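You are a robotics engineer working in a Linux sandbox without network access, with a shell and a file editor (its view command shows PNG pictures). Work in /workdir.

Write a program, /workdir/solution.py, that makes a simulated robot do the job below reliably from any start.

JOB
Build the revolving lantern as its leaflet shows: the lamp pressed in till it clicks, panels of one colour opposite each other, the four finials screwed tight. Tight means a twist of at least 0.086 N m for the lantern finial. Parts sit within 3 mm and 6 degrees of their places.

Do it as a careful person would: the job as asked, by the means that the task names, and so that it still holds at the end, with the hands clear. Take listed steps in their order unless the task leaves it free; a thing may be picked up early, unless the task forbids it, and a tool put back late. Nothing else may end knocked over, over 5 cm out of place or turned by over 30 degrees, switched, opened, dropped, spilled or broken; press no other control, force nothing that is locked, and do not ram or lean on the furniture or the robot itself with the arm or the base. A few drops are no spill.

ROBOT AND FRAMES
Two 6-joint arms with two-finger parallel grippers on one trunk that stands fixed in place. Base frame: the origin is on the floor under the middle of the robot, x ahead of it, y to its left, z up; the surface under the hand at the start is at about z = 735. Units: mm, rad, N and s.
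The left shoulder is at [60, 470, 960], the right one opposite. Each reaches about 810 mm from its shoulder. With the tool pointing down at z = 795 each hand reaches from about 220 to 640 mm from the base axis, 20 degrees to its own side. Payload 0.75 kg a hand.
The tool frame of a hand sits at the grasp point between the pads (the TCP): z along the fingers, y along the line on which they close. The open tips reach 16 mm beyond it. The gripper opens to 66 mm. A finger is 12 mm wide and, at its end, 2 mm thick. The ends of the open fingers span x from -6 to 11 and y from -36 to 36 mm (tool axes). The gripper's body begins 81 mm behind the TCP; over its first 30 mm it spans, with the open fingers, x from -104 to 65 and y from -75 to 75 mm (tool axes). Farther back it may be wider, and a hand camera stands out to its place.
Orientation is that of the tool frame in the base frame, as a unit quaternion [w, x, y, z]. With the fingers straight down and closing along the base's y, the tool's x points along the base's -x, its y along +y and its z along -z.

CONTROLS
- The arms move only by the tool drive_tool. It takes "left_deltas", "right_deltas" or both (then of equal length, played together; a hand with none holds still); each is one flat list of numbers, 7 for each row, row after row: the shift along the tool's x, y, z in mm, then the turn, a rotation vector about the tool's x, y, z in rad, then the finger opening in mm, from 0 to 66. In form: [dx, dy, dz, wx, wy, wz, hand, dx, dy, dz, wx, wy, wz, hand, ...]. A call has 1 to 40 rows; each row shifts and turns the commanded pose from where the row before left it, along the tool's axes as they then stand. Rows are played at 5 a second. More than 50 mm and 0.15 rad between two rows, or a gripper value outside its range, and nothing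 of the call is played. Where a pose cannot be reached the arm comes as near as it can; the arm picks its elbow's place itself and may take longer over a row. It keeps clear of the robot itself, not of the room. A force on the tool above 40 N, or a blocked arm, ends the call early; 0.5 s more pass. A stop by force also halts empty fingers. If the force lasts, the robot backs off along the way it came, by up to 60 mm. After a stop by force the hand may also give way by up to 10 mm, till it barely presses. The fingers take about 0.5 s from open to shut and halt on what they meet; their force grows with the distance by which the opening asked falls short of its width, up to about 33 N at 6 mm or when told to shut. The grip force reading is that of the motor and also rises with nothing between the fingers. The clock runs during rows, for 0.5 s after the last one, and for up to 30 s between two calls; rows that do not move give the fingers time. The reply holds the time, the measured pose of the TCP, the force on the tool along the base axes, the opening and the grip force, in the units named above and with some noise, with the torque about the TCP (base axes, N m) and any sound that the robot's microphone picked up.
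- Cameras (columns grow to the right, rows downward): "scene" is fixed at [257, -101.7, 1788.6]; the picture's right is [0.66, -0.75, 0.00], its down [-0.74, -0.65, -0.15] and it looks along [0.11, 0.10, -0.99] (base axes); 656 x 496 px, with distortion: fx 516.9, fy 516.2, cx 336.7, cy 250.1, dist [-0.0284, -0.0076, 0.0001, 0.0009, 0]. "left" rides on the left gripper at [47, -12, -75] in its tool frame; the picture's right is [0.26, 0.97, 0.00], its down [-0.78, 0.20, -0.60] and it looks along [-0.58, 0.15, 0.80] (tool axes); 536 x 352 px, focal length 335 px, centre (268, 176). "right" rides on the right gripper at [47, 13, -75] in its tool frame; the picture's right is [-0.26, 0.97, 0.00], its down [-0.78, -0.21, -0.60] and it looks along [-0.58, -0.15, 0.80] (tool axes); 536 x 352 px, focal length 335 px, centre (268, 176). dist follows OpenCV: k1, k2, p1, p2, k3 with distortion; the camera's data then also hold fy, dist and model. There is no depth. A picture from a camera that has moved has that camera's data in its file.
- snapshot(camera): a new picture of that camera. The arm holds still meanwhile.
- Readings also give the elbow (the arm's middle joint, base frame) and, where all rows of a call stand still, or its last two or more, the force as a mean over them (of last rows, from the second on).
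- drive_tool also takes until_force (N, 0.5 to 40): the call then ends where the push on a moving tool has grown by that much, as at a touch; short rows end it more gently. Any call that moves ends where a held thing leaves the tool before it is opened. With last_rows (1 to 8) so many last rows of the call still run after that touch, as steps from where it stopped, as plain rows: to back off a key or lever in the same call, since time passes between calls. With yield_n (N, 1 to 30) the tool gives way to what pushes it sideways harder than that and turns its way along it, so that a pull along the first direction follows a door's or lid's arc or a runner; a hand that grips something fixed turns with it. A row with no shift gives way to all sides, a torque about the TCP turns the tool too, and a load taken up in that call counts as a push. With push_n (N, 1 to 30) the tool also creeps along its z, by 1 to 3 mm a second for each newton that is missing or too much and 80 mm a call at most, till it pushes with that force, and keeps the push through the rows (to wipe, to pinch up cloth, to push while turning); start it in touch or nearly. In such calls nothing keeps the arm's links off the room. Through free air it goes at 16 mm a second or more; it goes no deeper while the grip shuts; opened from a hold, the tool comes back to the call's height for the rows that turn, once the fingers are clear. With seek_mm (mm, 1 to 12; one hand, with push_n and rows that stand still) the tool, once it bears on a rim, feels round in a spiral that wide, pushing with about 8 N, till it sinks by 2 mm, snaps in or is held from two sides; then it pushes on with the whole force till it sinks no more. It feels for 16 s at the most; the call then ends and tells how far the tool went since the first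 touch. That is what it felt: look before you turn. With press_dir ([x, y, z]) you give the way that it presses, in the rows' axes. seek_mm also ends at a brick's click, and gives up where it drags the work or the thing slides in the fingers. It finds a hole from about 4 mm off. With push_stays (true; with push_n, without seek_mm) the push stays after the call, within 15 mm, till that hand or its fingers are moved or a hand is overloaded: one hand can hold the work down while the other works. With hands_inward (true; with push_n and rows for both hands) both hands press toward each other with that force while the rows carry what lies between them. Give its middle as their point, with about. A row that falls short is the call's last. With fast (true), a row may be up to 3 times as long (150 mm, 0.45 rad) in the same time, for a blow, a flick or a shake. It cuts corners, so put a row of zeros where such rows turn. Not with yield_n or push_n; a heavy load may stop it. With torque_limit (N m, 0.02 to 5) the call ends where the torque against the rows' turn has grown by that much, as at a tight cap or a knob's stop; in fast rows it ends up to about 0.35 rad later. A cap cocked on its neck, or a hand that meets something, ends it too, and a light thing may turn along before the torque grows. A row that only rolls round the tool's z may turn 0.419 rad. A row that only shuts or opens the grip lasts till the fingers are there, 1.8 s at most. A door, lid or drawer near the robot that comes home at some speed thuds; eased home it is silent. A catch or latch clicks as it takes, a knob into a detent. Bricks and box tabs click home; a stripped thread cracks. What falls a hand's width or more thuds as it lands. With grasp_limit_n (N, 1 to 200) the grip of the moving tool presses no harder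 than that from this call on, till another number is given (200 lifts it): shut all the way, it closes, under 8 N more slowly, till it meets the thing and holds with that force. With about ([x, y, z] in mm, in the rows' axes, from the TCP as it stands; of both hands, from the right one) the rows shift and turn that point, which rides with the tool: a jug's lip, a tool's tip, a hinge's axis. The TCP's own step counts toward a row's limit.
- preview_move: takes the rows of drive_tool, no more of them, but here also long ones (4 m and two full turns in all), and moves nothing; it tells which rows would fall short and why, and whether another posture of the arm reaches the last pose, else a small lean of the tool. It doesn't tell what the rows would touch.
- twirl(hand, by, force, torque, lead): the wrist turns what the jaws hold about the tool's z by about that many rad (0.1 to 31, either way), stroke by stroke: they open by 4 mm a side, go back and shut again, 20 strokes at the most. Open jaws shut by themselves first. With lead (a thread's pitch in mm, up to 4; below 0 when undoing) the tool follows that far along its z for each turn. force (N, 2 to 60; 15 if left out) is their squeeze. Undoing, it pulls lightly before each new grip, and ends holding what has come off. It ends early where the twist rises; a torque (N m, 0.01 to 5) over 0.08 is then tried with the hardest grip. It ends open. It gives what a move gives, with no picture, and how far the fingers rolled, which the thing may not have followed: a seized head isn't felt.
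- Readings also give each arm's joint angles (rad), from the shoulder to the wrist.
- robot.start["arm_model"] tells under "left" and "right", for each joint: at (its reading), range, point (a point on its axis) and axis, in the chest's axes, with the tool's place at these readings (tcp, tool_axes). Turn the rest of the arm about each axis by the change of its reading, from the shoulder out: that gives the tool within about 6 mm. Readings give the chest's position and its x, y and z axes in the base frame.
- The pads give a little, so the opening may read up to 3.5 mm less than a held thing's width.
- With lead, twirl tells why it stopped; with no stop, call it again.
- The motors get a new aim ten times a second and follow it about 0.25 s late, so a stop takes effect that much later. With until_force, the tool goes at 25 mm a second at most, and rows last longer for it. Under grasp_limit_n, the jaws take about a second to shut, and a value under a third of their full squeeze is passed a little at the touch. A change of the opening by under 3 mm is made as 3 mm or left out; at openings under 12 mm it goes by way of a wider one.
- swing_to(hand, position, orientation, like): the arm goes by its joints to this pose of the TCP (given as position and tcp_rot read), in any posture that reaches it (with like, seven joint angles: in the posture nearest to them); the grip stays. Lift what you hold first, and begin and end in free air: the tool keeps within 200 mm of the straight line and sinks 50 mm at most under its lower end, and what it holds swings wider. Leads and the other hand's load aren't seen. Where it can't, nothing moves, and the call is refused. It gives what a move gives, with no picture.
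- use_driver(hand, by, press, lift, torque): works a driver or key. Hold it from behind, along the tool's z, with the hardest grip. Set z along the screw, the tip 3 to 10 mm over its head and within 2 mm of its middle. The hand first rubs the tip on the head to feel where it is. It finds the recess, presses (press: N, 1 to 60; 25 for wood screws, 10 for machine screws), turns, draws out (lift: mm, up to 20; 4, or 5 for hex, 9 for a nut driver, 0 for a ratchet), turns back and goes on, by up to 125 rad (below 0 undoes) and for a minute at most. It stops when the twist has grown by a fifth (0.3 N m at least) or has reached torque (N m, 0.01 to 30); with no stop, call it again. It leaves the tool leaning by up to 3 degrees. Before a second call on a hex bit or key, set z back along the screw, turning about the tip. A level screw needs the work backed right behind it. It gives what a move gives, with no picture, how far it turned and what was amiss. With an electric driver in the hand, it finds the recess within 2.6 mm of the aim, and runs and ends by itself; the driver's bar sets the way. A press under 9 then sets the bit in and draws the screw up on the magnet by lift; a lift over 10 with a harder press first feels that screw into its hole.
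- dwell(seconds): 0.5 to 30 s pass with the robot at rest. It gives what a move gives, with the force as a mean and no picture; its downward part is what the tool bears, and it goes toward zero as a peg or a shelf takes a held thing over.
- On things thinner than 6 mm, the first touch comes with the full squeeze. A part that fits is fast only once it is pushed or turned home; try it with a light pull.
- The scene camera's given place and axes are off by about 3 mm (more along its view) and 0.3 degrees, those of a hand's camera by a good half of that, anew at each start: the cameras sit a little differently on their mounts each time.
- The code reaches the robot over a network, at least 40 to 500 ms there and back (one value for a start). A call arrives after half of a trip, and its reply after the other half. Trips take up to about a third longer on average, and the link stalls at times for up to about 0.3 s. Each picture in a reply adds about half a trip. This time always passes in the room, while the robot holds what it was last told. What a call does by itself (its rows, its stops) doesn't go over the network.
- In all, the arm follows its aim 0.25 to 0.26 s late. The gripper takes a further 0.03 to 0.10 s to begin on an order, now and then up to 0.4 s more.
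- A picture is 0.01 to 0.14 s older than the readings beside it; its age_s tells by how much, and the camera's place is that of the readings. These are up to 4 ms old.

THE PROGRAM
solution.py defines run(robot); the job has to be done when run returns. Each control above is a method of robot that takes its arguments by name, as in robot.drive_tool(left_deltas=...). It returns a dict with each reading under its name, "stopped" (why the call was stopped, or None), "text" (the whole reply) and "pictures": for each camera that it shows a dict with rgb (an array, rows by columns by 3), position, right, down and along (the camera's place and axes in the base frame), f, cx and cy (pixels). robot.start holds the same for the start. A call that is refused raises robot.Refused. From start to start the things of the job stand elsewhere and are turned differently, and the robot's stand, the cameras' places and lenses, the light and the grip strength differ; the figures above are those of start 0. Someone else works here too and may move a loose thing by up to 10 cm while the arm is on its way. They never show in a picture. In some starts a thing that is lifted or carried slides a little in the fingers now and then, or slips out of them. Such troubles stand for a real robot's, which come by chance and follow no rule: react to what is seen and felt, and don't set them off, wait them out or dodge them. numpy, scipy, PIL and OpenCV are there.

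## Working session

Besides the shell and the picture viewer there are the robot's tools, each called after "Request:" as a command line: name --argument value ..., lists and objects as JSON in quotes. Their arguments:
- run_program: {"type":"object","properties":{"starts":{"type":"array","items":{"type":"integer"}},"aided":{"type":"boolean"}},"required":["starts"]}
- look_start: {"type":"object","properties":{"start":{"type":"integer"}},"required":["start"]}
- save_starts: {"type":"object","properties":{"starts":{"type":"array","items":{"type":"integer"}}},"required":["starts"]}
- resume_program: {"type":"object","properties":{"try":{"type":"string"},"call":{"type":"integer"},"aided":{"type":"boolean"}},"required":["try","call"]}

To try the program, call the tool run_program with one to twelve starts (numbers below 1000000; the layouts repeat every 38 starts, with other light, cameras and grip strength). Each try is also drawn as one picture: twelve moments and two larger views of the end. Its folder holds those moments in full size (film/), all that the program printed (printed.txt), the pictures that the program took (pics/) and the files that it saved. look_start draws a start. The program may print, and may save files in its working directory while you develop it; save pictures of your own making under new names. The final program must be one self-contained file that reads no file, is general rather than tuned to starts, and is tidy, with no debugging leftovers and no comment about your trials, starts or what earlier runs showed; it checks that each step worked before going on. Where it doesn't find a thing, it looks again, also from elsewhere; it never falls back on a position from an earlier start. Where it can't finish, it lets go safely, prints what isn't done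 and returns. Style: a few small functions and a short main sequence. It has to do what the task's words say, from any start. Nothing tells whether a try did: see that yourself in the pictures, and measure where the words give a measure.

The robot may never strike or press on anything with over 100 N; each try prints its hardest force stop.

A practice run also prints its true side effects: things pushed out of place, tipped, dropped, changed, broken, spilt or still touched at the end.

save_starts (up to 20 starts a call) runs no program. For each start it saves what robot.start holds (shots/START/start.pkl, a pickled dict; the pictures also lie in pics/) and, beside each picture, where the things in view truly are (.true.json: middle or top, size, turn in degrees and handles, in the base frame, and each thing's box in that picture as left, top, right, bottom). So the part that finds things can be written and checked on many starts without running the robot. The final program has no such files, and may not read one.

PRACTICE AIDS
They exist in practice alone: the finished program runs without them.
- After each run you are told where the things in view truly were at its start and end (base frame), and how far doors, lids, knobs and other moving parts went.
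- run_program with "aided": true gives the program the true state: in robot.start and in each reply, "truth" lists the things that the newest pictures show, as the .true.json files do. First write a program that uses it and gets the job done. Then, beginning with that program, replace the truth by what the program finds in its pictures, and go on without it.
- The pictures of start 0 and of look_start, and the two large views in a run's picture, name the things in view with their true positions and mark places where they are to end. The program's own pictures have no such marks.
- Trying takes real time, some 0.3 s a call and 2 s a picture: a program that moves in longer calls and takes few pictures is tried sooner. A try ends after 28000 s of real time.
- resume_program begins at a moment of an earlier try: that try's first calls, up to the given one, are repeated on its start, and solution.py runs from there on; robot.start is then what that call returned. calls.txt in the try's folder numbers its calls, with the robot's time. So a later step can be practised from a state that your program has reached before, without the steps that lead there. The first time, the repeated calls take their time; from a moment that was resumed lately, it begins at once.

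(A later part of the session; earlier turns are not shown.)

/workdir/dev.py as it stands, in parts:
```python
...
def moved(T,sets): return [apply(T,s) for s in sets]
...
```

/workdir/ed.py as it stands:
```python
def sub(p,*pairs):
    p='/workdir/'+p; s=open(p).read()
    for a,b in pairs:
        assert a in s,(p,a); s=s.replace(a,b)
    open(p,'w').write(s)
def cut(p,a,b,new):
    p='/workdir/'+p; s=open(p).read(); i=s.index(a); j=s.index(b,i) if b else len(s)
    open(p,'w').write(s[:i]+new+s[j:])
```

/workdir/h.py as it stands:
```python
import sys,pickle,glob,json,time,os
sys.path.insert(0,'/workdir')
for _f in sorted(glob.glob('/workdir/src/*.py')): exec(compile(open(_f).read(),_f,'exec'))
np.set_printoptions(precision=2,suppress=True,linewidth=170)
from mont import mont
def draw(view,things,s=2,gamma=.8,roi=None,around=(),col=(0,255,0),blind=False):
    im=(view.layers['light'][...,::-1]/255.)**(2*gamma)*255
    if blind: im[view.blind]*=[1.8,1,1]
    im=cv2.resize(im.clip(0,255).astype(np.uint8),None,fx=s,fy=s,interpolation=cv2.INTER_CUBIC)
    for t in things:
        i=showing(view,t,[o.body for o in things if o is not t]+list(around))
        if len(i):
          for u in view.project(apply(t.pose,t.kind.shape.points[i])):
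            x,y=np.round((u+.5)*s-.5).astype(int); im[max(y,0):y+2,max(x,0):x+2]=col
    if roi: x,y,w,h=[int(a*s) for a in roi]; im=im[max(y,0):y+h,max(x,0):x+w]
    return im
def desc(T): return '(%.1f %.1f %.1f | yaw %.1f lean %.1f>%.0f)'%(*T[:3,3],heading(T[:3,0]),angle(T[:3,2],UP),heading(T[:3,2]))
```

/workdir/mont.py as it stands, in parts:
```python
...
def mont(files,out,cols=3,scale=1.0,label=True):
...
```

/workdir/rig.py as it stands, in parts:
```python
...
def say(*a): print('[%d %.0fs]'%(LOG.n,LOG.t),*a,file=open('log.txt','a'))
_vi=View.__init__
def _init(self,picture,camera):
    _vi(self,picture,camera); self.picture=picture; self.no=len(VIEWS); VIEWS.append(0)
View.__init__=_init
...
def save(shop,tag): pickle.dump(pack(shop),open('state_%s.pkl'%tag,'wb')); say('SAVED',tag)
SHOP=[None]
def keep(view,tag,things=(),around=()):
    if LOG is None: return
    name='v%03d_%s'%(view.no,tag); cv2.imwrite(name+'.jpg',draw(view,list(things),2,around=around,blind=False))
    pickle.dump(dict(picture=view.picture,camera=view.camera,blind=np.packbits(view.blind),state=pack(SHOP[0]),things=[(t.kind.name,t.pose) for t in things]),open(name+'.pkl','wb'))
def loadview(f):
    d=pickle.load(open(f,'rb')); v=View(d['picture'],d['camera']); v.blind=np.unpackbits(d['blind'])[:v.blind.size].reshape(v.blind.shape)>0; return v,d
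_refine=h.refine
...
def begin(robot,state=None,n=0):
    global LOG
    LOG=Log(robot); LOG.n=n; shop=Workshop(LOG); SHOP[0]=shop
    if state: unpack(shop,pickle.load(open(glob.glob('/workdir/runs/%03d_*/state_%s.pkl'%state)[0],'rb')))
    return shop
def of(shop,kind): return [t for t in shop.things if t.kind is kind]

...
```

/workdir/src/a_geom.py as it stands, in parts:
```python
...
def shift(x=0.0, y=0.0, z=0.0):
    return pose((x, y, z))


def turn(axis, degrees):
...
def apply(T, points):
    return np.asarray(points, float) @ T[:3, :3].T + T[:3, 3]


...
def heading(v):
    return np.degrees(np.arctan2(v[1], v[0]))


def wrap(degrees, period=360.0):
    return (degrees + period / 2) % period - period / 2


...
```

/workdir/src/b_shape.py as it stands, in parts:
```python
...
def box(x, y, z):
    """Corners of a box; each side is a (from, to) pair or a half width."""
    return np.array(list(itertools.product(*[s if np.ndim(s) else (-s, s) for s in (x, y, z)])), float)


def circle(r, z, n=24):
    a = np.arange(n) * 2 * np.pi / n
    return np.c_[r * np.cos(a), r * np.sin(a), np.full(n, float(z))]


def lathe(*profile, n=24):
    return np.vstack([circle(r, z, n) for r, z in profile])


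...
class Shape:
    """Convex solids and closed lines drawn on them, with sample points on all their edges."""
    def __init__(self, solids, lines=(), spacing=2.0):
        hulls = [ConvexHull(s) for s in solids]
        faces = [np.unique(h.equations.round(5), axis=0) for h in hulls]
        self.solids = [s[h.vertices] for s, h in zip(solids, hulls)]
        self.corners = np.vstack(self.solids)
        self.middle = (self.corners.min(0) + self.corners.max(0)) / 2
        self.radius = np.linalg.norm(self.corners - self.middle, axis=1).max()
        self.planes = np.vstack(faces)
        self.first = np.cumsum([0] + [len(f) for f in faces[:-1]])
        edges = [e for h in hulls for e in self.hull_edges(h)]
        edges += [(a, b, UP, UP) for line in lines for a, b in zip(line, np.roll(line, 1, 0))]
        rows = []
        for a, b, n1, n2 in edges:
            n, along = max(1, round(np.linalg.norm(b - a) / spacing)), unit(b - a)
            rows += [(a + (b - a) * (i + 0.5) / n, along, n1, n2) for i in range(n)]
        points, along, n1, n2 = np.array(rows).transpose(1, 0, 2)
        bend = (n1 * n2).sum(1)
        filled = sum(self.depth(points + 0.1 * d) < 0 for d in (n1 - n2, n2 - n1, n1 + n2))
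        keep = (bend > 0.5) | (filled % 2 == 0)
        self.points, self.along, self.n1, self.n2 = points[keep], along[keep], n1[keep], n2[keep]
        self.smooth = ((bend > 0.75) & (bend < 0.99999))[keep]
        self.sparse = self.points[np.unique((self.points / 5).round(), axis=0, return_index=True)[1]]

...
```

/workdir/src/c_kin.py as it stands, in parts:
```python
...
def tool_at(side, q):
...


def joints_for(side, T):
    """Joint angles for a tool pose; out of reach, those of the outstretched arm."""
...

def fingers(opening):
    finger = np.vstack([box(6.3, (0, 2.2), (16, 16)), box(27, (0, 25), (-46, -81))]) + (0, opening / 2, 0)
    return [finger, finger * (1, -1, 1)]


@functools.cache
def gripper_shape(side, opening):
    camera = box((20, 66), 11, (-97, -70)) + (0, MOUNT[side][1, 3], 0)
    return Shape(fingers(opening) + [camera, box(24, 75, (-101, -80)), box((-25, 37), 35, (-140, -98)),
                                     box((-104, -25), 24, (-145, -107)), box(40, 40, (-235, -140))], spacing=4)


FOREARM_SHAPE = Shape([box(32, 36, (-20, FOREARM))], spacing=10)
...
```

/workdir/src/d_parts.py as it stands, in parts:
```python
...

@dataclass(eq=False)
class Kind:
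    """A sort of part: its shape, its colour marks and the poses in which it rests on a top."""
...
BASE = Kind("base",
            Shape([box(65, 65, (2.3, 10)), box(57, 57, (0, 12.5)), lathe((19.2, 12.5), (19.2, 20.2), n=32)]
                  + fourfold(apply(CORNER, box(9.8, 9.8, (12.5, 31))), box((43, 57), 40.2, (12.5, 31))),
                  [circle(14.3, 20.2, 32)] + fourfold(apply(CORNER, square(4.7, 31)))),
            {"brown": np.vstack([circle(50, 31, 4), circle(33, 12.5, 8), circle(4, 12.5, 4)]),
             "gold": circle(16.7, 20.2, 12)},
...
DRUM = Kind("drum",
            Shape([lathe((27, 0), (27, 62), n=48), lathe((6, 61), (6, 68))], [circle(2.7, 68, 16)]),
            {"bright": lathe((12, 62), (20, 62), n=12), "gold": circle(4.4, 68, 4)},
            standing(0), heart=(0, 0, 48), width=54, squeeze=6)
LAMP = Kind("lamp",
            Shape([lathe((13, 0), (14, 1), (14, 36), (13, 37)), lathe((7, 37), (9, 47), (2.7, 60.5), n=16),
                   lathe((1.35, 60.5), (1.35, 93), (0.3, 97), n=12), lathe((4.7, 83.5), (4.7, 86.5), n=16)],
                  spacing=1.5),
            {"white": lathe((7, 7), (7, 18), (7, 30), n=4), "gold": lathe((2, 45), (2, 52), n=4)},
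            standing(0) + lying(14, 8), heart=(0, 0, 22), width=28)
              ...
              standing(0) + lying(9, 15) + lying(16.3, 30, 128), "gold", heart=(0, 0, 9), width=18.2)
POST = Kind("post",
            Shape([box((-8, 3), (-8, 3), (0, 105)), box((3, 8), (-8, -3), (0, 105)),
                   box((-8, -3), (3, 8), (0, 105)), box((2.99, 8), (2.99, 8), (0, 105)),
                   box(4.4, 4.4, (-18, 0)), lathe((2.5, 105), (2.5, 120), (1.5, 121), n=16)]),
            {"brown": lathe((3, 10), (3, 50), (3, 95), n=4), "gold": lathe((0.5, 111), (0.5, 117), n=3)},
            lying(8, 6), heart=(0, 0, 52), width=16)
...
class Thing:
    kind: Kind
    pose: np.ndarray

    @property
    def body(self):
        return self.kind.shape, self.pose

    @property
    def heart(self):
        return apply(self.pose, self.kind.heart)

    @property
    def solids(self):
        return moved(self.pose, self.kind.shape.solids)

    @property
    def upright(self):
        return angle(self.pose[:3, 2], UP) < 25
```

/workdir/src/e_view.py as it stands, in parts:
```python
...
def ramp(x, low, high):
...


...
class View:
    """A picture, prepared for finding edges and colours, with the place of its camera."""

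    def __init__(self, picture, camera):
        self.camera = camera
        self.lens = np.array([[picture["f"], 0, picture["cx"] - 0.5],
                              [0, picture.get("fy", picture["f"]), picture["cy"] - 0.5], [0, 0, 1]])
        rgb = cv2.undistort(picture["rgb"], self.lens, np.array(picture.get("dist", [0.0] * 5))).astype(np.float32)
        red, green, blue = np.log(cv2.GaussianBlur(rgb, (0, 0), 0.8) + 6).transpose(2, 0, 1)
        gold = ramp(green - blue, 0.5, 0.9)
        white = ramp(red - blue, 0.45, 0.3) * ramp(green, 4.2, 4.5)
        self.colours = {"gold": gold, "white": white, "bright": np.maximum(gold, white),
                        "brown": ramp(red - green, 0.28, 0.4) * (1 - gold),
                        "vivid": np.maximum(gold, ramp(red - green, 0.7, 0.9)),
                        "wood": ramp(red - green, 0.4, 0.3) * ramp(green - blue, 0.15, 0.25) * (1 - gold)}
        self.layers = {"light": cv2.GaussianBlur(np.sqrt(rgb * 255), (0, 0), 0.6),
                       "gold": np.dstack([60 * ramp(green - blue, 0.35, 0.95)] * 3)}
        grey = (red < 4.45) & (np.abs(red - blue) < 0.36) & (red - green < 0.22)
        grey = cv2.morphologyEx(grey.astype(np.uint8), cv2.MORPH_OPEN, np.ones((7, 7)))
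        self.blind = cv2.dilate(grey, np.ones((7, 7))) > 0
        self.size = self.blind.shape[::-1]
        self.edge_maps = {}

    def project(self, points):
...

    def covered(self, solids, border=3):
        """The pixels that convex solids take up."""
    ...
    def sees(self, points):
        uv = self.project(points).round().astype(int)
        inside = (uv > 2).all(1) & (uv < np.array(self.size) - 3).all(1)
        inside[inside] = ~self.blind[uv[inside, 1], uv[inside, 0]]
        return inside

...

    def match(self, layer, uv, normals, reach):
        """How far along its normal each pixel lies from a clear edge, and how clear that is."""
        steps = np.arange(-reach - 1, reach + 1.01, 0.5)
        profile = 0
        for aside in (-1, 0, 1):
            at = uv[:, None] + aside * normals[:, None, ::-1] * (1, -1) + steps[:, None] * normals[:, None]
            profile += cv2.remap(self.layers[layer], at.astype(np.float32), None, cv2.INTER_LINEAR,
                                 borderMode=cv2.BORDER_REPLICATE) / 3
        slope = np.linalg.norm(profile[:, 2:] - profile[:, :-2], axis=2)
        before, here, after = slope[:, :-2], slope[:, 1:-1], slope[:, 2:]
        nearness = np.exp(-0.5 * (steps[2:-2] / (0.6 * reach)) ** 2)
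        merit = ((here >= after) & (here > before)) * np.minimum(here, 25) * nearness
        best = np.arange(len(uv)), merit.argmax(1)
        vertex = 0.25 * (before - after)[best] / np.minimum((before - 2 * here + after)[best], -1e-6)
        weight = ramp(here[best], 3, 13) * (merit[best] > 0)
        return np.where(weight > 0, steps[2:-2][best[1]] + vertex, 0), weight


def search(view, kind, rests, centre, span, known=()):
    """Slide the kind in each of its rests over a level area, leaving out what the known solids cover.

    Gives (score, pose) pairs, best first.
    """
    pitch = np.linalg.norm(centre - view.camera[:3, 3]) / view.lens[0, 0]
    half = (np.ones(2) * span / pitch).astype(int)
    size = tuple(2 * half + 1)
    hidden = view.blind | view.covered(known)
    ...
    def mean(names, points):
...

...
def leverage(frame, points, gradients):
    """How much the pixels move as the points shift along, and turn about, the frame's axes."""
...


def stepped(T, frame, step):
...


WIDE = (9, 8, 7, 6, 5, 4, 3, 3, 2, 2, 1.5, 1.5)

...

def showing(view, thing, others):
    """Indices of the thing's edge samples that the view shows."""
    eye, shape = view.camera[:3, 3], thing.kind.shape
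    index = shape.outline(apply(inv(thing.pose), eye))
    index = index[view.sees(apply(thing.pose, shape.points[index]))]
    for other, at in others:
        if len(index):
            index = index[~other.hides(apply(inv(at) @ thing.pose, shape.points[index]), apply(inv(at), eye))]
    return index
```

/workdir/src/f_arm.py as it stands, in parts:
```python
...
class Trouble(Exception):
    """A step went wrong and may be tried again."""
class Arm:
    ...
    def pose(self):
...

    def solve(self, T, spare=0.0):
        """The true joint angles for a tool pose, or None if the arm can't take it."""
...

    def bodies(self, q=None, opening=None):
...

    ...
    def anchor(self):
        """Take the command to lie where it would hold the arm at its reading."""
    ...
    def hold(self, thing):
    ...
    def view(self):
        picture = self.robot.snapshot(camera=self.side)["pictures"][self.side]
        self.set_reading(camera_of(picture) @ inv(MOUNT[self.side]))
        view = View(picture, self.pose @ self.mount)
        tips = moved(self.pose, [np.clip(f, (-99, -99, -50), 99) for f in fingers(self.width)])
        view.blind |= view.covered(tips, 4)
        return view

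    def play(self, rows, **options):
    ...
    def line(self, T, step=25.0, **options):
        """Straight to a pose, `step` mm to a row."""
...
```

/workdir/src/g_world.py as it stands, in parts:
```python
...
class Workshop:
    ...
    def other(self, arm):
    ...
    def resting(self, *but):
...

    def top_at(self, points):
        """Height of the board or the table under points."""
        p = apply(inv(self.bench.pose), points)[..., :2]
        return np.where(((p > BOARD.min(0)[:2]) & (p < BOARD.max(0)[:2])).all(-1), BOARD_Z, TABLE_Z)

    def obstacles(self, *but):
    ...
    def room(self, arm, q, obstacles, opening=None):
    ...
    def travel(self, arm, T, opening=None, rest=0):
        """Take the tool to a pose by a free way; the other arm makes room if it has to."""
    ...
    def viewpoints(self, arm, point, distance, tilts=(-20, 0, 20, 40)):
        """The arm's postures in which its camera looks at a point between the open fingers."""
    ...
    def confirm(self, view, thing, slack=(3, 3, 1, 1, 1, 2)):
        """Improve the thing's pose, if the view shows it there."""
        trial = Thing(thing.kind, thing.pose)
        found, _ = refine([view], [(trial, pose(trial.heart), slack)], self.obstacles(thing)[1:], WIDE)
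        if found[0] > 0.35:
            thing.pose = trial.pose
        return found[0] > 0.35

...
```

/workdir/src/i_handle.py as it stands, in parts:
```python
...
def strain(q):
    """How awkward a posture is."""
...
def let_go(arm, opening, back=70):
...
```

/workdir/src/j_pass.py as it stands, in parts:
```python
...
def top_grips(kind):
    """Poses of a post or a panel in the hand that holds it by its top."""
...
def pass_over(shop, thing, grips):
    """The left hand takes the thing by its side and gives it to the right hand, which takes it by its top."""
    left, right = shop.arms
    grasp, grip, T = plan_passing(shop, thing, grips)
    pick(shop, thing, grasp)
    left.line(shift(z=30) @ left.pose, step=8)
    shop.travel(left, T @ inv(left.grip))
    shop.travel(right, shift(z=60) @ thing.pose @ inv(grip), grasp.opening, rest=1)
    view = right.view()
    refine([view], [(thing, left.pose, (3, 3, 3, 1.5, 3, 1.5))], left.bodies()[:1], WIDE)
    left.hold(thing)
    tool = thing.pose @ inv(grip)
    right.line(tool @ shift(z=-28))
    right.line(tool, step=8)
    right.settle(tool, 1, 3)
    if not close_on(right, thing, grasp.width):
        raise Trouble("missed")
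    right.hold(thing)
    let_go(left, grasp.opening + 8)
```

View /workdir/v/a.png

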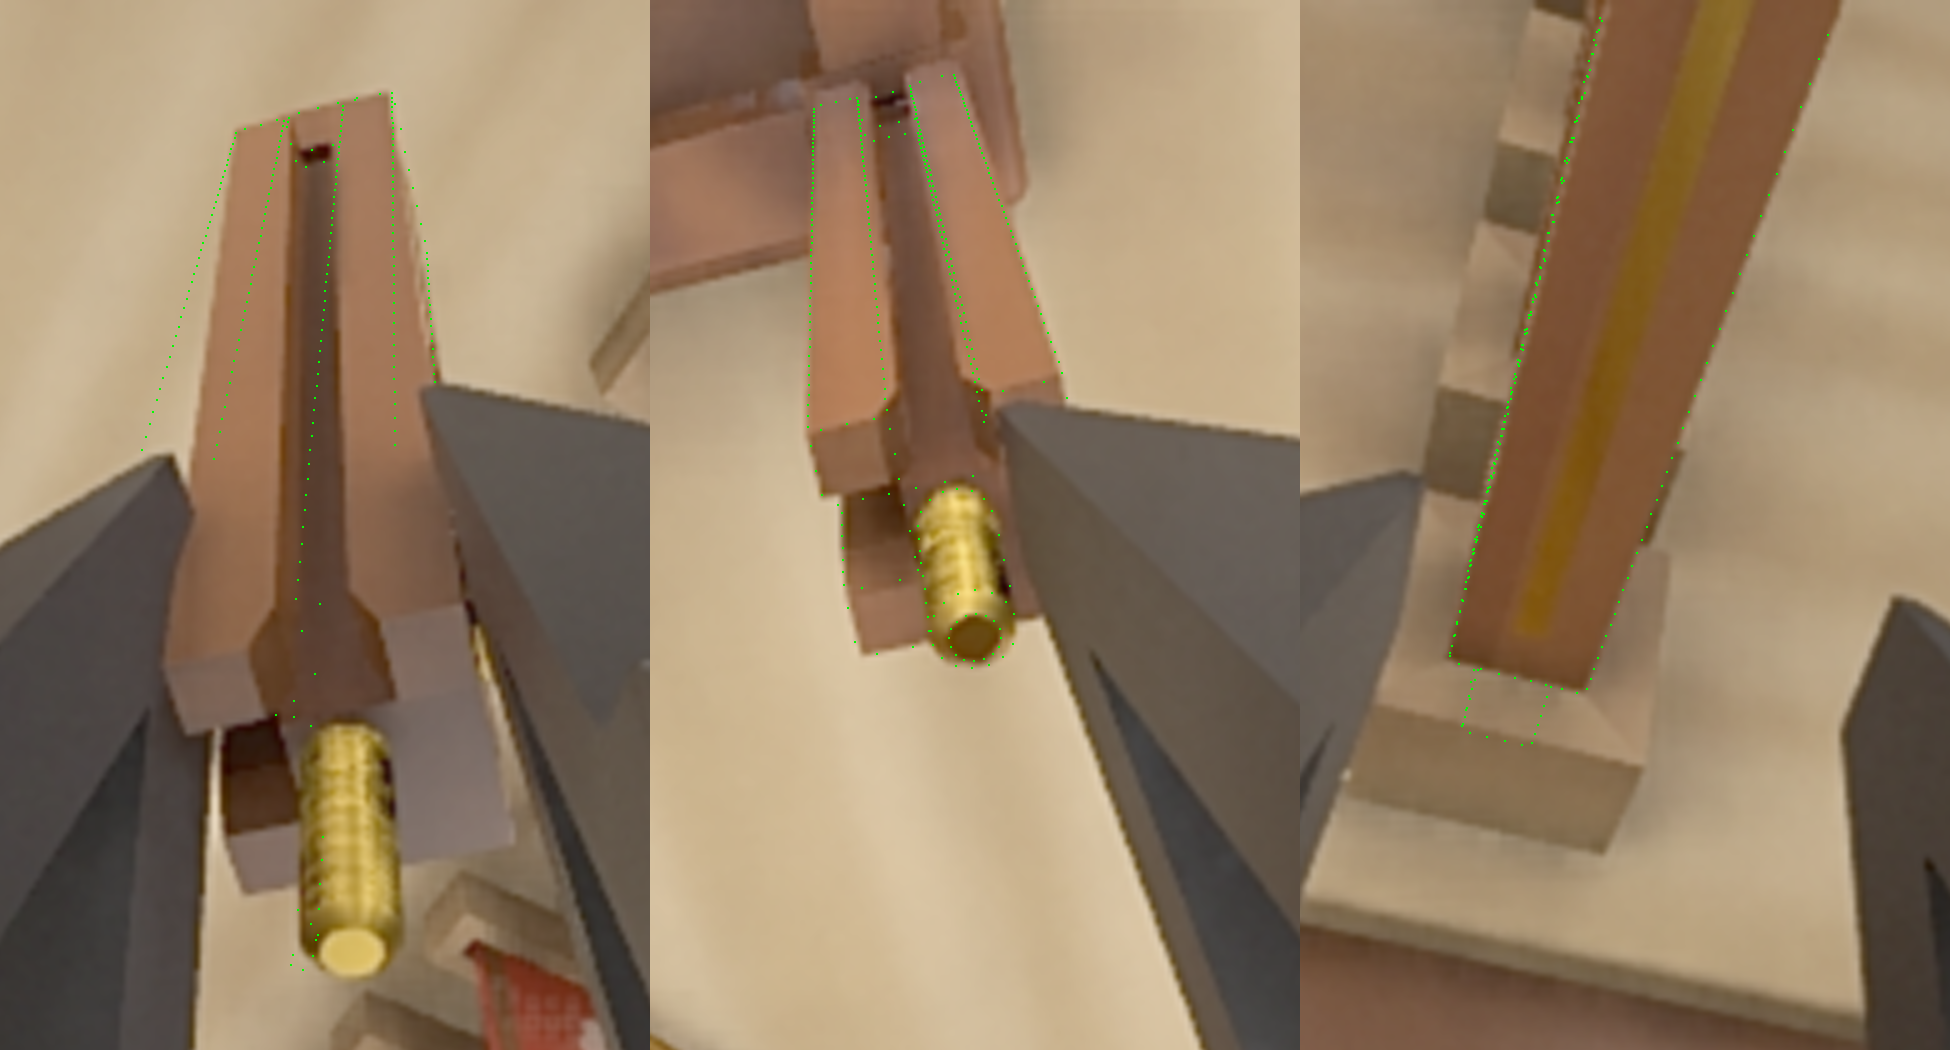

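```bash
cd /workdir; python - <<'E'
from ed import *
cut('src/e_view.py',"    def match(self",'def search(','''    def slopes(self, layer, uv, normals, steps):
        """How fast the picture changes across each edge, at half-pixel steps along its normal."""
        profile, steps = 0, np.r_[steps[0] - 0.5, steps, steps[-1] + 0.5]
        for aside in (-1, 0, 1):
            at = uv[:, None] + aside * normals[:, None, ::-1] * (1, -1) + steps[:, None] * normals[:, None]
            profile += cv2.remap(self.layers[layer], at.astype(np.float32), None, cv2.INTER_LINEAR,
                                 borderMode=cv2.BORDER_REPLICATE) / 3
        return np.linalg.norm(profile[:, 2:] - profile[:, :-2], axis=2)

    def match(self, layer, uv, normals, reach):
        """How far along its normal each pixel lies from a clear edge, and how clear that is."""
        steps = np.arange(-reach - 0.5, reach + 0.51, 0.5)
        slope = self.slopes(layer, uv, normals, steps)
        before, here, after = slope[:, :-2], slope[:, 1:-1], slope[:, 2:]
        nearness = np.exp(-0.5 * (steps[1:-1] / (0.6 * reach)) ** 2)
        merit = ((here >= after) & (here > before)) * np.minimum(here, 25) * nearness
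        best = np.arange(len(uv)), merit.argmax(1)
        vertex = 0.25 * (before - after)[best] / np.minimum((before - 2 * here + after)[best], -1e-6)
        weight = ramp(here[best], 3, 13) * (merit[best] > 0)
        return np.where(weight > 0, steps[1:-1][best[1]] + vertex, 0), weight

    def trace(self, thing, index):
        """Pixels and normals of a thing's edge samples, the samples, and how their pixels move with them."""
        shape = thing.kind.shape
        points = apply(thing.pose, shape.points[index])
        normals = self.normals(points, shape.along[index] @ thing.pose[:3, :3].T)
        p = apply(inv(self.camera), points)
        gradients = np.c_[normals, -(normals * p[:, :2]).sum(1) / p[:, 2]] * self.lens[0, 0] / p[:, 2:]
        return self.project(points), normals, points, gradients @ self.camera[:3, :3].T


''')
cut('src/e_view.py',"WIDE = (","def showing",'''def rough_fit(view, thing, frame, slack, around):
    """Move the thing, within its slack along the frame's axes, to where most of its edges meet the view's."""
    index = showing(view, thing, around)
    if len(index) < 20:
        return
    uv, normals, points, gradients = view.trace(thing, index[np.linspace(0, len(index) - 1, 140).astype(int)])
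    slack = np.r_[slack[:3], np.radians(slack[3:])]
    moves = 2 * leverage(frame, points, gradients) * slack
    edges = ramp(view.slopes(thing.kind.layer, uv, normals, np.arange(-60, 60.1, 0.5)), 2, 11)
    random, best = np.random.default_rng(0), np.zeros((1, 6))
    for spread, blur in ((1, 5), (0.5, 4), (0.3, 3), (0.2, 2), (0.12, 1.5), (0.06, 1)):
        x = np.vstack([best, best[random.integers(len(best), size=3000)] + spread * random.normal(size=(3000, 6))])
        near = cv2.GaussianBlur(edges, (0, 0), blur, sigmaY=0.01) - cv2.blur(edges, (31, 1)) / 2
        score = near[np.arange(len(uv)), (x @ moves.T + 120.5).astype(int).clip(0, 240)].mean(1)
        best = x[np.argsort(0.006 * (x ** 2).sum(1) - score)[:60]]
    thing.pose = stepped(thing.pose, frame, best[0] * slack)


def refine(views, free, around=(), reaches=(4, 3, 3, 2, 2, 1.5, 1.5)):
    """Fit poses to the edges in the views; the cameras of all views but the first may be off a little.

    `free` lists (thing, frame, slack): how far (mm, degrees) the thing may be off along the frame's axes.
    Gives for each thing the share of its edges that were found, and the weight matrix of the fit.
    """
    things = [thing for thing, _, _ in free]
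    starts = [thing.pose for thing in things] + [view.camera for view in views[1:]]
    frames = [frame for _, frame, _ in free] + [view.camera for view in views[1:]]
    slack = np.array([s for _, _, s in free] + [(1.5, 1.5, 1.5, 0.4, 0.4, 0.4)] * (len(views) - 1), float)
    slack[:, 3:] = np.radians(slack[:, 3:])

    def others(thing):
        return [other.body for other in things if other is not thing] + [*around]

    for thing, frame, its_slack in free:
        rough_fit(max(views, key=lambda view: len(showing(view, thing, others(thing)))), thing, frame, its_slack, others(thing))
    x = np.zeros(slack.shape)
    x[:len(things)] = [gap(np.eye(4), inv(frame) @ thing.pose @ inv(T) @ frame) for thing, T, frame in zip(things, starts, frames)]
    prior, x, shown = 1 / slack.ravel() ** 2, x.ravel(), {}
    for round_, reach in enumerate(reaches):
        normal, pull, found = np.diag(prior), -prior * x, np.zeros((len(things), 2))
        for (v, view), (t, thing) in itertools.product(enumerate(views), enumerate(things)):
            if round_ % 4 == 0:
                shown[v, t] = showing(view, thing, others(thing))
            if not len(shown[v, t]):
                continue
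            uv, normals, points, gradients = view.trace(thing, shown[v, t])
            miss, weight = view.match(thing.kind.layer, uv, normals, reach)
            found[t] += (weight * (np.abs(miss) < 1)).sum(), len(uv)
            weight = weight / (1 + (miss / (0.4 * reach)) ** 2) / (1 + len(uv) / 150)
            J = np.zeros((len(uv), len(slack), 6))
            J[:, t] = leverage(frames[t], points, gradients)
            if v:
                J[:, len(things) + v - 1] = -leverage(frames[len(things) + v - 1], points, gradients)
            J = J.reshape(len(uv), -1)
            normal += J.T @ (J * weight[:, None])
            pull += J.T @ (weight * miss)
        x += np.linalg.solve(normal, pull)
        poses = [stepped(*args) for args in zip(starts, frames, x.reshape(-1, 6))]
        for thing, T in zip(things, poses):
            thing.pose = T
        for view, T in zip(views[1:], poses[len(things):]):
            view.camera = T
    return found[:, 0] / (found[:, 1] + 5), normal


''')
sub('src/e_view.py',("    for other, at in others:","    for other, at in view.hand + others:"),
("def __init__(self, picture, camera):\n        self.camera = camera","def __init__(self, picture, camera, hand=()):\n        self.camera, self.hand = camera, list(hand)"),
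("        inside[inside] = ~self.blind[uv[inside, 1], uv[inside, 0]]","        in_hand = np.linalg.norm(points - self.camera[:3, 3], axis=1) < 112\n        inside[inside] = in_hand[inside] | ~self.blind[uv[inside, 1], uv[inside, 0]]"))
sub('src/f_arm.py',("""        view = View(picture, self.pose @ self.mount)
        tips = moved(self.pose, [np.clip(f, (-99, -99, -50), 99) for f in fingers(self.width)])
        view.blind |= view.covered(tips, 4)
        return view
""","""        return View(picture, self.pose @ self.mount, [(finger_shape(round(self.width)), self.pose)])
"""))
sub('src/c_kin.py',("@functools.cache\ndef gripper_shape","@functools.cache\ndef finger_shape(opening):\n    return Shape(fingers(opening), spacing=50)\n\n\n@functools.cache\ndef gripper_shape"))
sub('src/g_world.py',("self.obstacles(thing)[1:], WIDE)","self.obstacles(thing)[1:])"))
sub('src/j_pass.py',("left.bodies()[:1], WIDE)","left.bodies()[:1])"))
sub('rig.py',("def _init(self,picture,camera):\n    _vi(self,picture,camera)","def _init(self,picture,camera,hand=()):\n    _vi(self,picture,camera,hand)"),
("blind=np.packbits(view.blind),","hand=[(round(2*np.abs(s.corners[:,1]).min()),T) for s,T in view.hand],"),
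("v=View(d['picture'],d['camera']); v.blind=np.unpackbits(d['blind'])[:v.blind.size].reshape(v.blind.shape)>0; return v,d",
"""v=View(d['picture'],d['camera'],[(finger_shape(w),T) for w,T in d.get('hand',[])])
    if 'hand' not in d and v.size[0]<600:
        a=min(d['state']['arms'],key=lambda a:np.linalg.norm(gap(v.camera,tool_at('left' if a is d['state']['arms'][0] else 'right',a['read']+a['offsets'])@a['mount'])))
        v.hand=[(finger_shape(round(a['width'])),v.camera@inv(a['mount']))]
    return v,d"""))
E
cat > t4.py <<'E'
from rig import *
def K(g=2,d=2.5,f=3.5,hf=4,H=105,st=121):
    def rib(x0,x1,y0,y1): return np.vstack([box((x0(g),x1(g)),(y0(g),y1(g)),(0,H-hf)),box((x0(f),x1(f)),(y0(f),y1(f)),(H,H))])
    c=lambda v:(lambda w:v); p=lambda w:w; m=lambda w:-w
    return Kind('post',Shape([box((-8,d),(-8,d),(0,H)),rib(c(d-.01),c(8),c(-8),m),rib(c(-8),m,c(d-.01),c(8)),rib(p,c(8),p,c(8)),box(4.4,4.4,(-18,0)),lathe((2.5,H),(2.5,st-1),(1.5,st),n=16)],spacing=1.5),{},[],heart=(0,0,52))
V=[loadview('runs/016_start3/%s.pkl'%f) for f in('v003_post','v005_post','v007_post','v002_post')]
def test(show=False,**k):
    kind=K(**k); out=[]; ims=[]
    for v,d in V:
        t=Thing(kind,d['things'][0][1]); tool=v.hand[0][1]; t0=time.time()
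        q,_=refine([v],[(t,pose(apply(t.pose,(0,0,98)),tool[:3,:3]),(2,2,2,1.5,3,2))]); out.append(q[0])
        if show:
            print(desc(inv(tool)@t.pose@shift(z=98)),time.time()-t0); ims.append(draw(v,[t],4,gamma=.6,roi=(210,0,130,210)))
    print(k,np.round(out,2),np.mean(out).round(3))
    if show: mont(ims,'v/a.png',4)
test(True)
for k in (dict(g=1.8),dict(g=2.2),dict(d=3),dict(d=2.1),dict(f=3),dict(f=4),dict(hf=3),dict(hf=5),dict(hf=6),dict(H=104,st=120),dict(st=120),dict(st=122),dict(H=106,st=122)): test(**k)
E
python t4.py
```

```text
(-2.8 -0.2 3.5 | yaw 1.5 lean 179.1>105) 0.03939938545227051
(-2.7 -0.2 3.5 | yaw 1.7 lean 179.1>111) 0.030747652053833008
(-1.0 11.1 29.3 | yaw 0.9 lean 178.7>-34) 0.03129863739013672
(-1.6 2.6 57.9 | yaw 1.3 lean 179.8>47) 0.030659198760986328
{} [0.91 0.89 0.93 0.86] 0.899
{'g': 1.8} [0.89 0.85 0.91 0.82] 0.868
{'g': 2.2} [0.91 0.89 0.92 0.86] 0.899
{'d': 3} [0.92 0.9  0.95 0.89] 0.914
{'d': 2.1} [0.92 0.89 0.92 0.87] 0.9
{'f': 3} [0.91 0.87 0.92 0.84] 0.884
{'f': 4} [0.84 0.84 0.91 0.84] 0.86
{'hf': 3} [0.84 0.89 0.93 0.87] 0.884
{'hf': 5} [0.84 0.89 0.93 0.86] 0.88
{'hf': 6} [0.9  0.84 0.93 0.87] 0.886
{'H': 104, 'st': 120} [0.91 0.9  0.93 0.87] 0.9
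{'st': 120} [0.9  0.86 0.92 0.86] 0.887
{'st': 122} [0.86 0.87 0.93 0.86] 0.878
{'H': 106, 'st': 122} [0.85 0.89 0.93 0.86] 0.883
```

View /workdir/v/a.png

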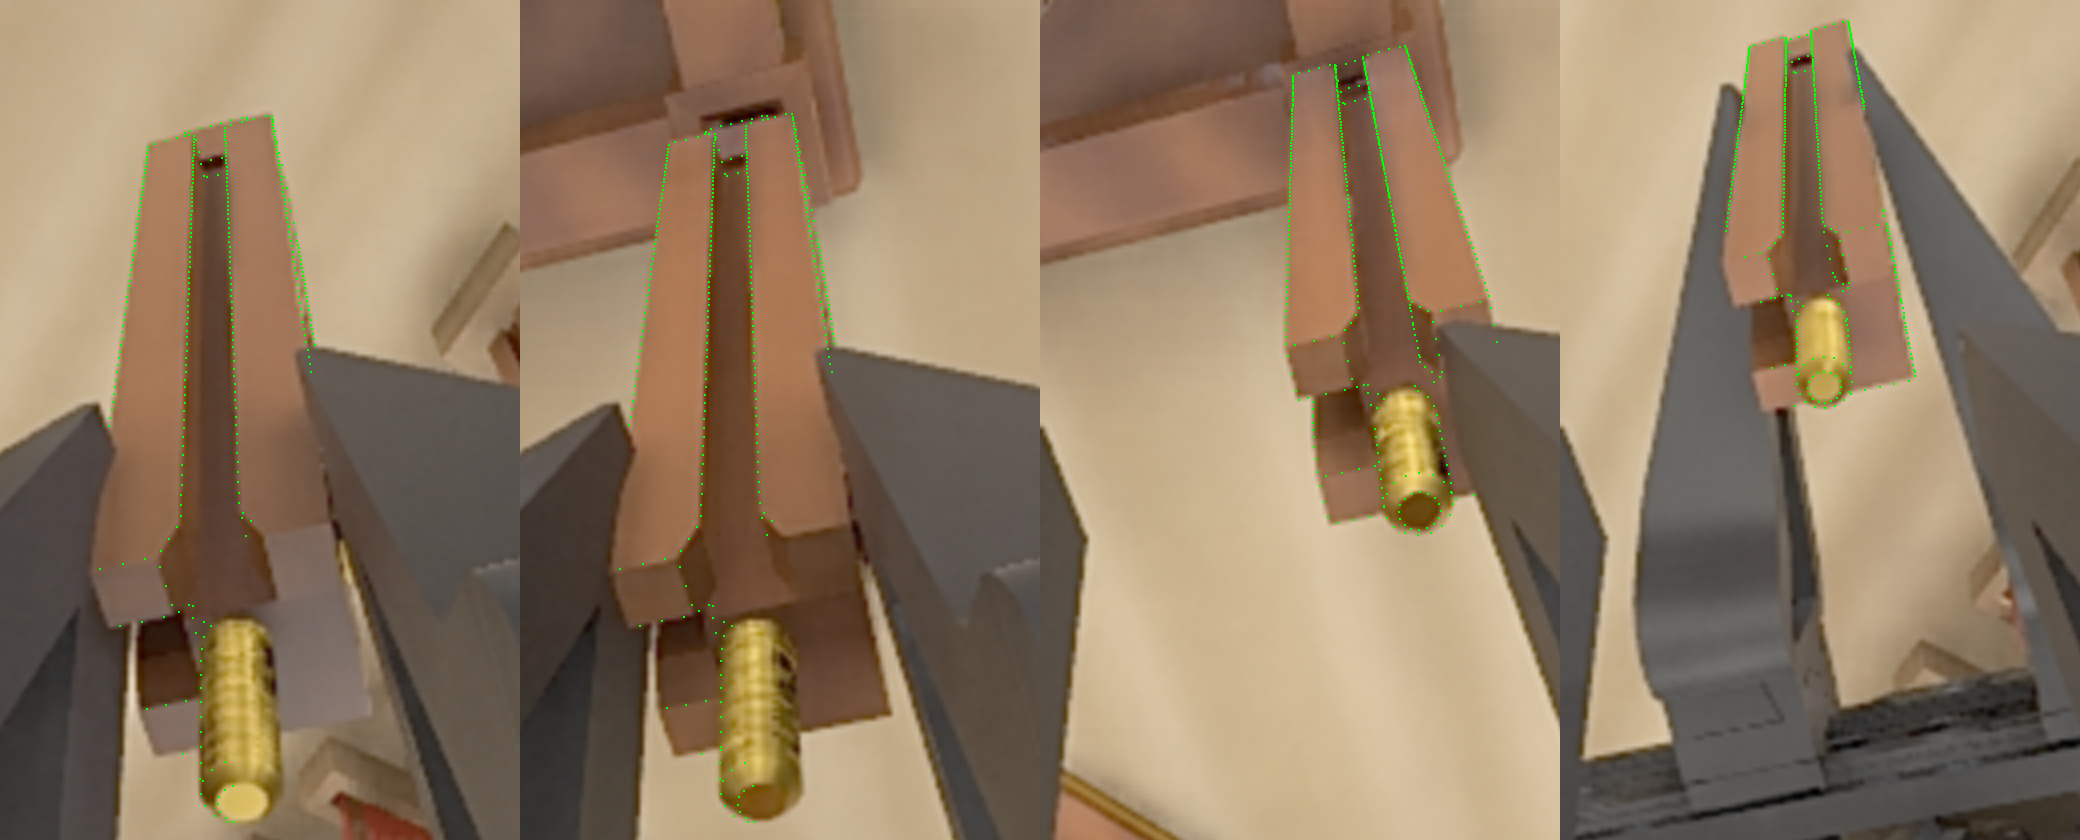

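```bash
cd /workdir; grep -A22 -E '^#25[0-3] ' runs/016_start3/replies.txt | grep -vE '^left|chest|elbow|allow' | cut -c1-250
cat > t4.py <<'E'
from rig import *
ims=[]
for f in ('016_start3/v003_post','016_start3/v007_post','014_start3/v002_drum','016_start3/v001_post'):
    v,d=loadview('runs/%s.pkl'%f); w=2*np.abs(v.hand[0][0].corners[:,1]).min(); T=v.hand[0][1]; v.hand=[]; v.blind[:]=0
    f=np.vstack([box(6.3,(0,2.2),(16,16)),box(11,(0,7),(-2,-2)),box(20,(5,25),(-46,-81))])+(0,w/2,0)
    ims.append(draw(v,[Thing(Kind('f',Shape([f,f*(1,-1,1)],spacing=.7),{},[]),T)],2,gamma=.6))
mont(ims,'v/a.png',2,.8)
E
python t4.py
```

```text
#250 drive_tool {'right_deltas': 4, 'push_n': 12, 'seek_mm': 4}
time_s: 477.1
right_position: [411.9, -166.0, 874.7]
right_tcp_rot: [0.014, -0.038, 0.999, -0.026]
right_contact_force: [3.6, 6.0, 9.2]
right_mean force: [-1.06, -0.04, 9.51]
right_moment: [0.03, 0.02, -0.06]
right_grip_width: 15.1
right_gripper_force: 32.2
right_joint angles: [0.737, 0.489, 0.0, 1.503, -0.061, 1.162, 0.684]
the right tool went since the first touch: [2.2, -0.9, -3.3]
--
#251 snapshot {'camera': 'right'}
taken
#252 drive_tool {'right_deltas': 2}
time_s: 478.4
right_position: [411.7, -172.0, 869.4]
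right_tcp_rot: [0.007, -0.034, 0.999, -0.031]
right_contact_force: [0.4, 0.5, 1.9]
right_mean force: [1.26, 2.37, 3.69]
right_moment: [0.12, -0.03, -0.05]
right_grip_width: 29.9
right_gripper_force: 0.0
right_joint angles: [0.728, 0.494, 0.0, 1.515, -0.061, 1.162, 0.684]
#253 drive_tool {'right_deltas': 3}
time_s: 479.6
right_position: [411.6, -176.2, 902.6]
right_tcp_rot: [0.008, -0.033, 0.999, -0.034]
right_contact_force: [-0.5, 0.4, -3.5]
right_moment: [-0.01, -0.09, -0.07]
right_grip_width: 29.9
right_gripper_force: 0.1
right_joint angles: [0.723, 0.443, 0.0, 1.478, -0.065, 1.251, 0.677]
#254 snapshot {'camera': 'right'}
taken
```

View /workdir/v/a.png

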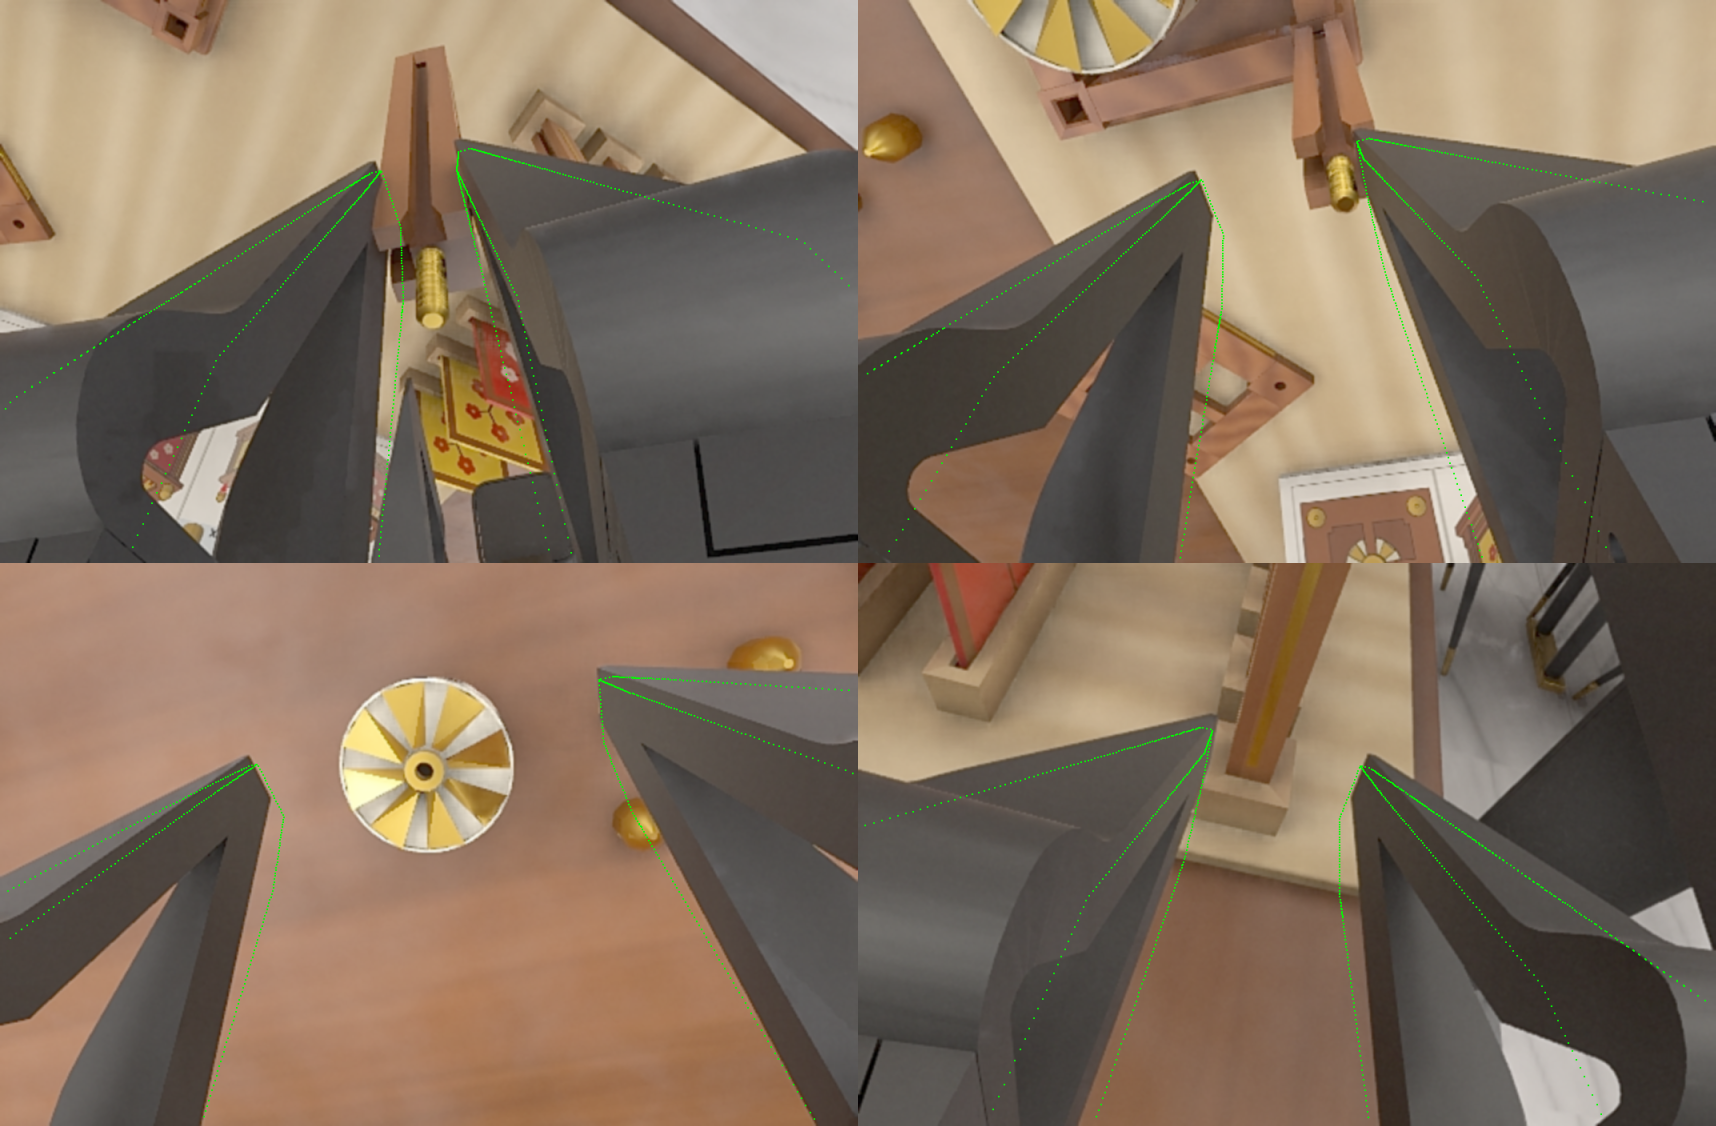

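```bash
cd /workdir; python - <<'E'
from ed import *
cut('src/c_kin.py',"def fingers(opening)","@functools.cache\ndef gripper_shape",'''def fingers(opening, tip=box(6.3, (0, 2.2), (16, 16)), root=box(27, (0, 25), (-46, -81))):
    finger = np.vstack([tip, root]) + (0, opening / 2, 0)
    return [finger, finger * (1, -1, 1)]


@functools.cache
def finger_shape(opening):
    """The fingers as their own camera sees them."""
    return Shape(fingers(opening, box((-3, 8), (0.5, 2.7), (17, 17)), box(20, (7, 28), (-46, -81))), spacing=50)


''')
sub('rig.py',("hand=[(round(2*np.abs(s.corners[:,1]).min()),T)","hand=[(round(2*np.abs(s.corners[:,1]).min()-1),T)"))
cut('src/d_parts.py','POST = Kind(','            {"brown": lathe((3, 10)','''POST = Kind("post",
            Shape([box((-8, 3), (-8, 3), (0, 105)), rib(1, -1), rib(-1, 1), rib(1, 1),
                   box(4.4, 4.4, (-18, 0)), lathe((2.5, 105), (2.5, 120), (1.5, 121), n=16)], spacing=1.5),
''')
sub('src/d_parts.py',("@dataclass(eq=False)\nclass Kind","""def rib(x, y):
    \"\"\"The corner of a post that stands beside its grooves, which flare at the top.\"\"\"
    return np.vstack([box((2.99 if x > y else g, 8), (2.99 if y > x else g, 8), z) * (x, y, 1)
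                      for g, z in ((2.1, (0, 101)), (3.5, (105, 105)))])


@dataclass(eq=False)
class Kind"""),
("    pose: np.ndarray\n\n    @property\n    def body","    pose: np.ndarray\n    seat: np.ndarray = None\n\n    @property\n    def body"))
sub('src/b_shape.py',("        self.corners = np.vstack(self.solids)","        self.corners, self.lines = np.vstack(self.solids), list(lines)"))
E
cat > src/k_fit.py <<'E'


# ---------------------------------------------------------------- fitting parts to the lantern

IN_HAND = (2, 1, 2, 1, 3, 1)
ON_BOARD = (2.5, 2.5, 0.7, 0.4, 0.4, 1.5)
PECKS = [(0, 0)] * 3 + [tuple(r * circle(1, 0, 8)[k, :2]) for r in (1.3, 2.6) for k in (0, 4, 2, 6, 1, 5, 3, 7)]


def frame_of(shop):
    """The base and the parts that sit firmly on it, as one thing."""
    parts = [t for t in shop.mounted() if t.kind in (BASE, POST)]
    shape = Shape([s for t in parts for s in moved(t.seat, t.kind.shape.solids)], BASE.shape.lines)
    return Thing(Kind("lantern", shape, BASE.marks, BASE.rests, heart=BASE.heart), shop.base.pose), parts


def side_view(shop, point, bearing):
    """A picture by the left hand that looks across the lantern, about along the bearing."""
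    left, around = shop.left, shop.obstacles() + shop.right.bodies()
    options = [(abs(wrap(heading(tool_at("left", q)[:3, 2]) - bearing)) / 20 + strain(q) + d / 50, q)
               for d in (220, 270, 330) for q in shop.viewpoints(left, point, d, (30, 42))]
    for _, q in sorted(options, key=lambda o: o[0]):
        if shop.room(left, q, around, 66) >= 30:
            if np.abs(q - left.joints).max() > 0.1:
                shop.travel(left, tool_at("left", q), 66.0, rest=1)
            return left.view()
    raise Trouble("no view from the side")


def measure(shop, *views):
    """Fit the part in the right hand, and the lantern, to the views and a new one by that hand."""
    arm, (lantern, parts) = shop.right, frame_of(shop)
    views = [arm.view(), *views]
    found, _ = refine(views, [(arm.held, arm.pose, IN_HAND), (lantern, pose(lantern.heart), ON_BOARD)],
                      [t.body for t in shop.resting(*parts)])
    arm.hold(arm.held)
    shop.move_lantern(lantern.pose)
    return found
E
python - <<'E'
import sys; sys.path.insert(0,'/workdir')
from ed import *
sub('src/g_world.py',("    def top_at(self",'''    @property
    def base(self):
        return next(t for t in self.things if t.kind is BASE)

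    def mounted(self):
        return [t for t in self.things if t.seat is not None]

    def move_lantern(self, T):
        for thing in self.mounted():
            thing.pose = T @ thing.seat

    def top_at(self'''))
open('/workdir/src/k_fit.py','a').write('''

def set_in(shop, seat, entry, probe, bearing=None):
    """Lower the part in the right hand to its seat, which it begins to enter `entry` mm above it."""
    arm = shop.right

    def tool(up, aside=(0, 0)):
        return shop.base.pose @ shift(*aside, up) @ seat @ inv(arm.grip)

    def height():
        return (inv(shop.base.pose @ seat) @ arm.held.pose)[2, 3]

    def look():
        mouth = apply(shop.base.pose @ seat, (0, 0, entry + 15))
        measure(shop, *[side_view(shop, mouth, bearing)] if bearing is not None else [])

    shop.travel(arm, tool(entry + 30), rest=1)
    look()
    for aside in PECKS:
        arm.line(tool(entry + 5, aside), step=10)
        look()
        arm.line(tool(entry - probe, aside), step=3, trust=0)
        NOTE("peck", aside, gap(tool(entry - probe), arm.pose))
        if height() < entry - probe / 2:
            break
    else:
        raise Trouble(f"the {arm.held.kind.name} didn't go in")
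    arm.line(tool(-3), step=8, trust=0)
    NOTE("seated", gap(tool(0), arm.pose))
''')
sub('h.py',("np.set_printoptions","def NOTE(*a): pass\nnp.set_printoptions"))
sub('rig.py',("SHOP=[None]","SHOP=[None]\nh.NOTE=lambda *a: say('NOTE',*[x*[1,1,1,57.3,57.3,57.3] if np.shape(x)==(6,) else x for x in a],SHOP[0].right.reply['right_contact_force'])"))
E
cat > solution.py <<'E'
import sys; sys.path.insert(0,'/workdir')
from rig import *
def run(robot):
    shop=begin(robot,(16,'post'),254)
    trace('pick','close_on','plan_passing')
    base=shop.base; arm=shop.right
    base.seat=np.eye(4); of(shop,LAMP)[0].seat=shift(z=12.5); of(shop,DRUM)[0].seat=shift(z=41); shop.things[3].seat=shift(50,50,31)@turn('z',180)
    shop.move_lantern(base.pose)
    arm.aim+=arm.joints*0; arm.anchor(); arm.line(shift(z=60)@arm.pose)
    for k,a in ((2,90),(1,180),(0,270)):
        post=shop.things[k]; seat=turn('z',a)@shift(50,50,31)@turn('z',180)
        grips=sorted(top_grips(POST),key=lambda g:strain(joints_for('right',base.pose@seat@inv(g))))
        h.pass_over(shop,post,grips)
        set_in(shop,seat,18,6,-60 if k==1 else None)
        say('err',gap(base.pose@seat,post.pose)*[1,1,1,57,57,57])
        let_go(arm,30,60); post.seat=seat; shop.move_lantern(base.pose)
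        view=arm.view()
        h.refine([view],[(post,pose(post.heart),(2,2,2,2,2,2)),(base,pose(base.heart),(3,3,1,.5,.5,2))],[t.body for t in shop.resting(base,post)])
        say('post in base',desc(inv(base.pose)@post.pose)); shop.move_lantern(base.pose)
        save(shop,'post%d'%k)
E
```

```text
(no output)
```

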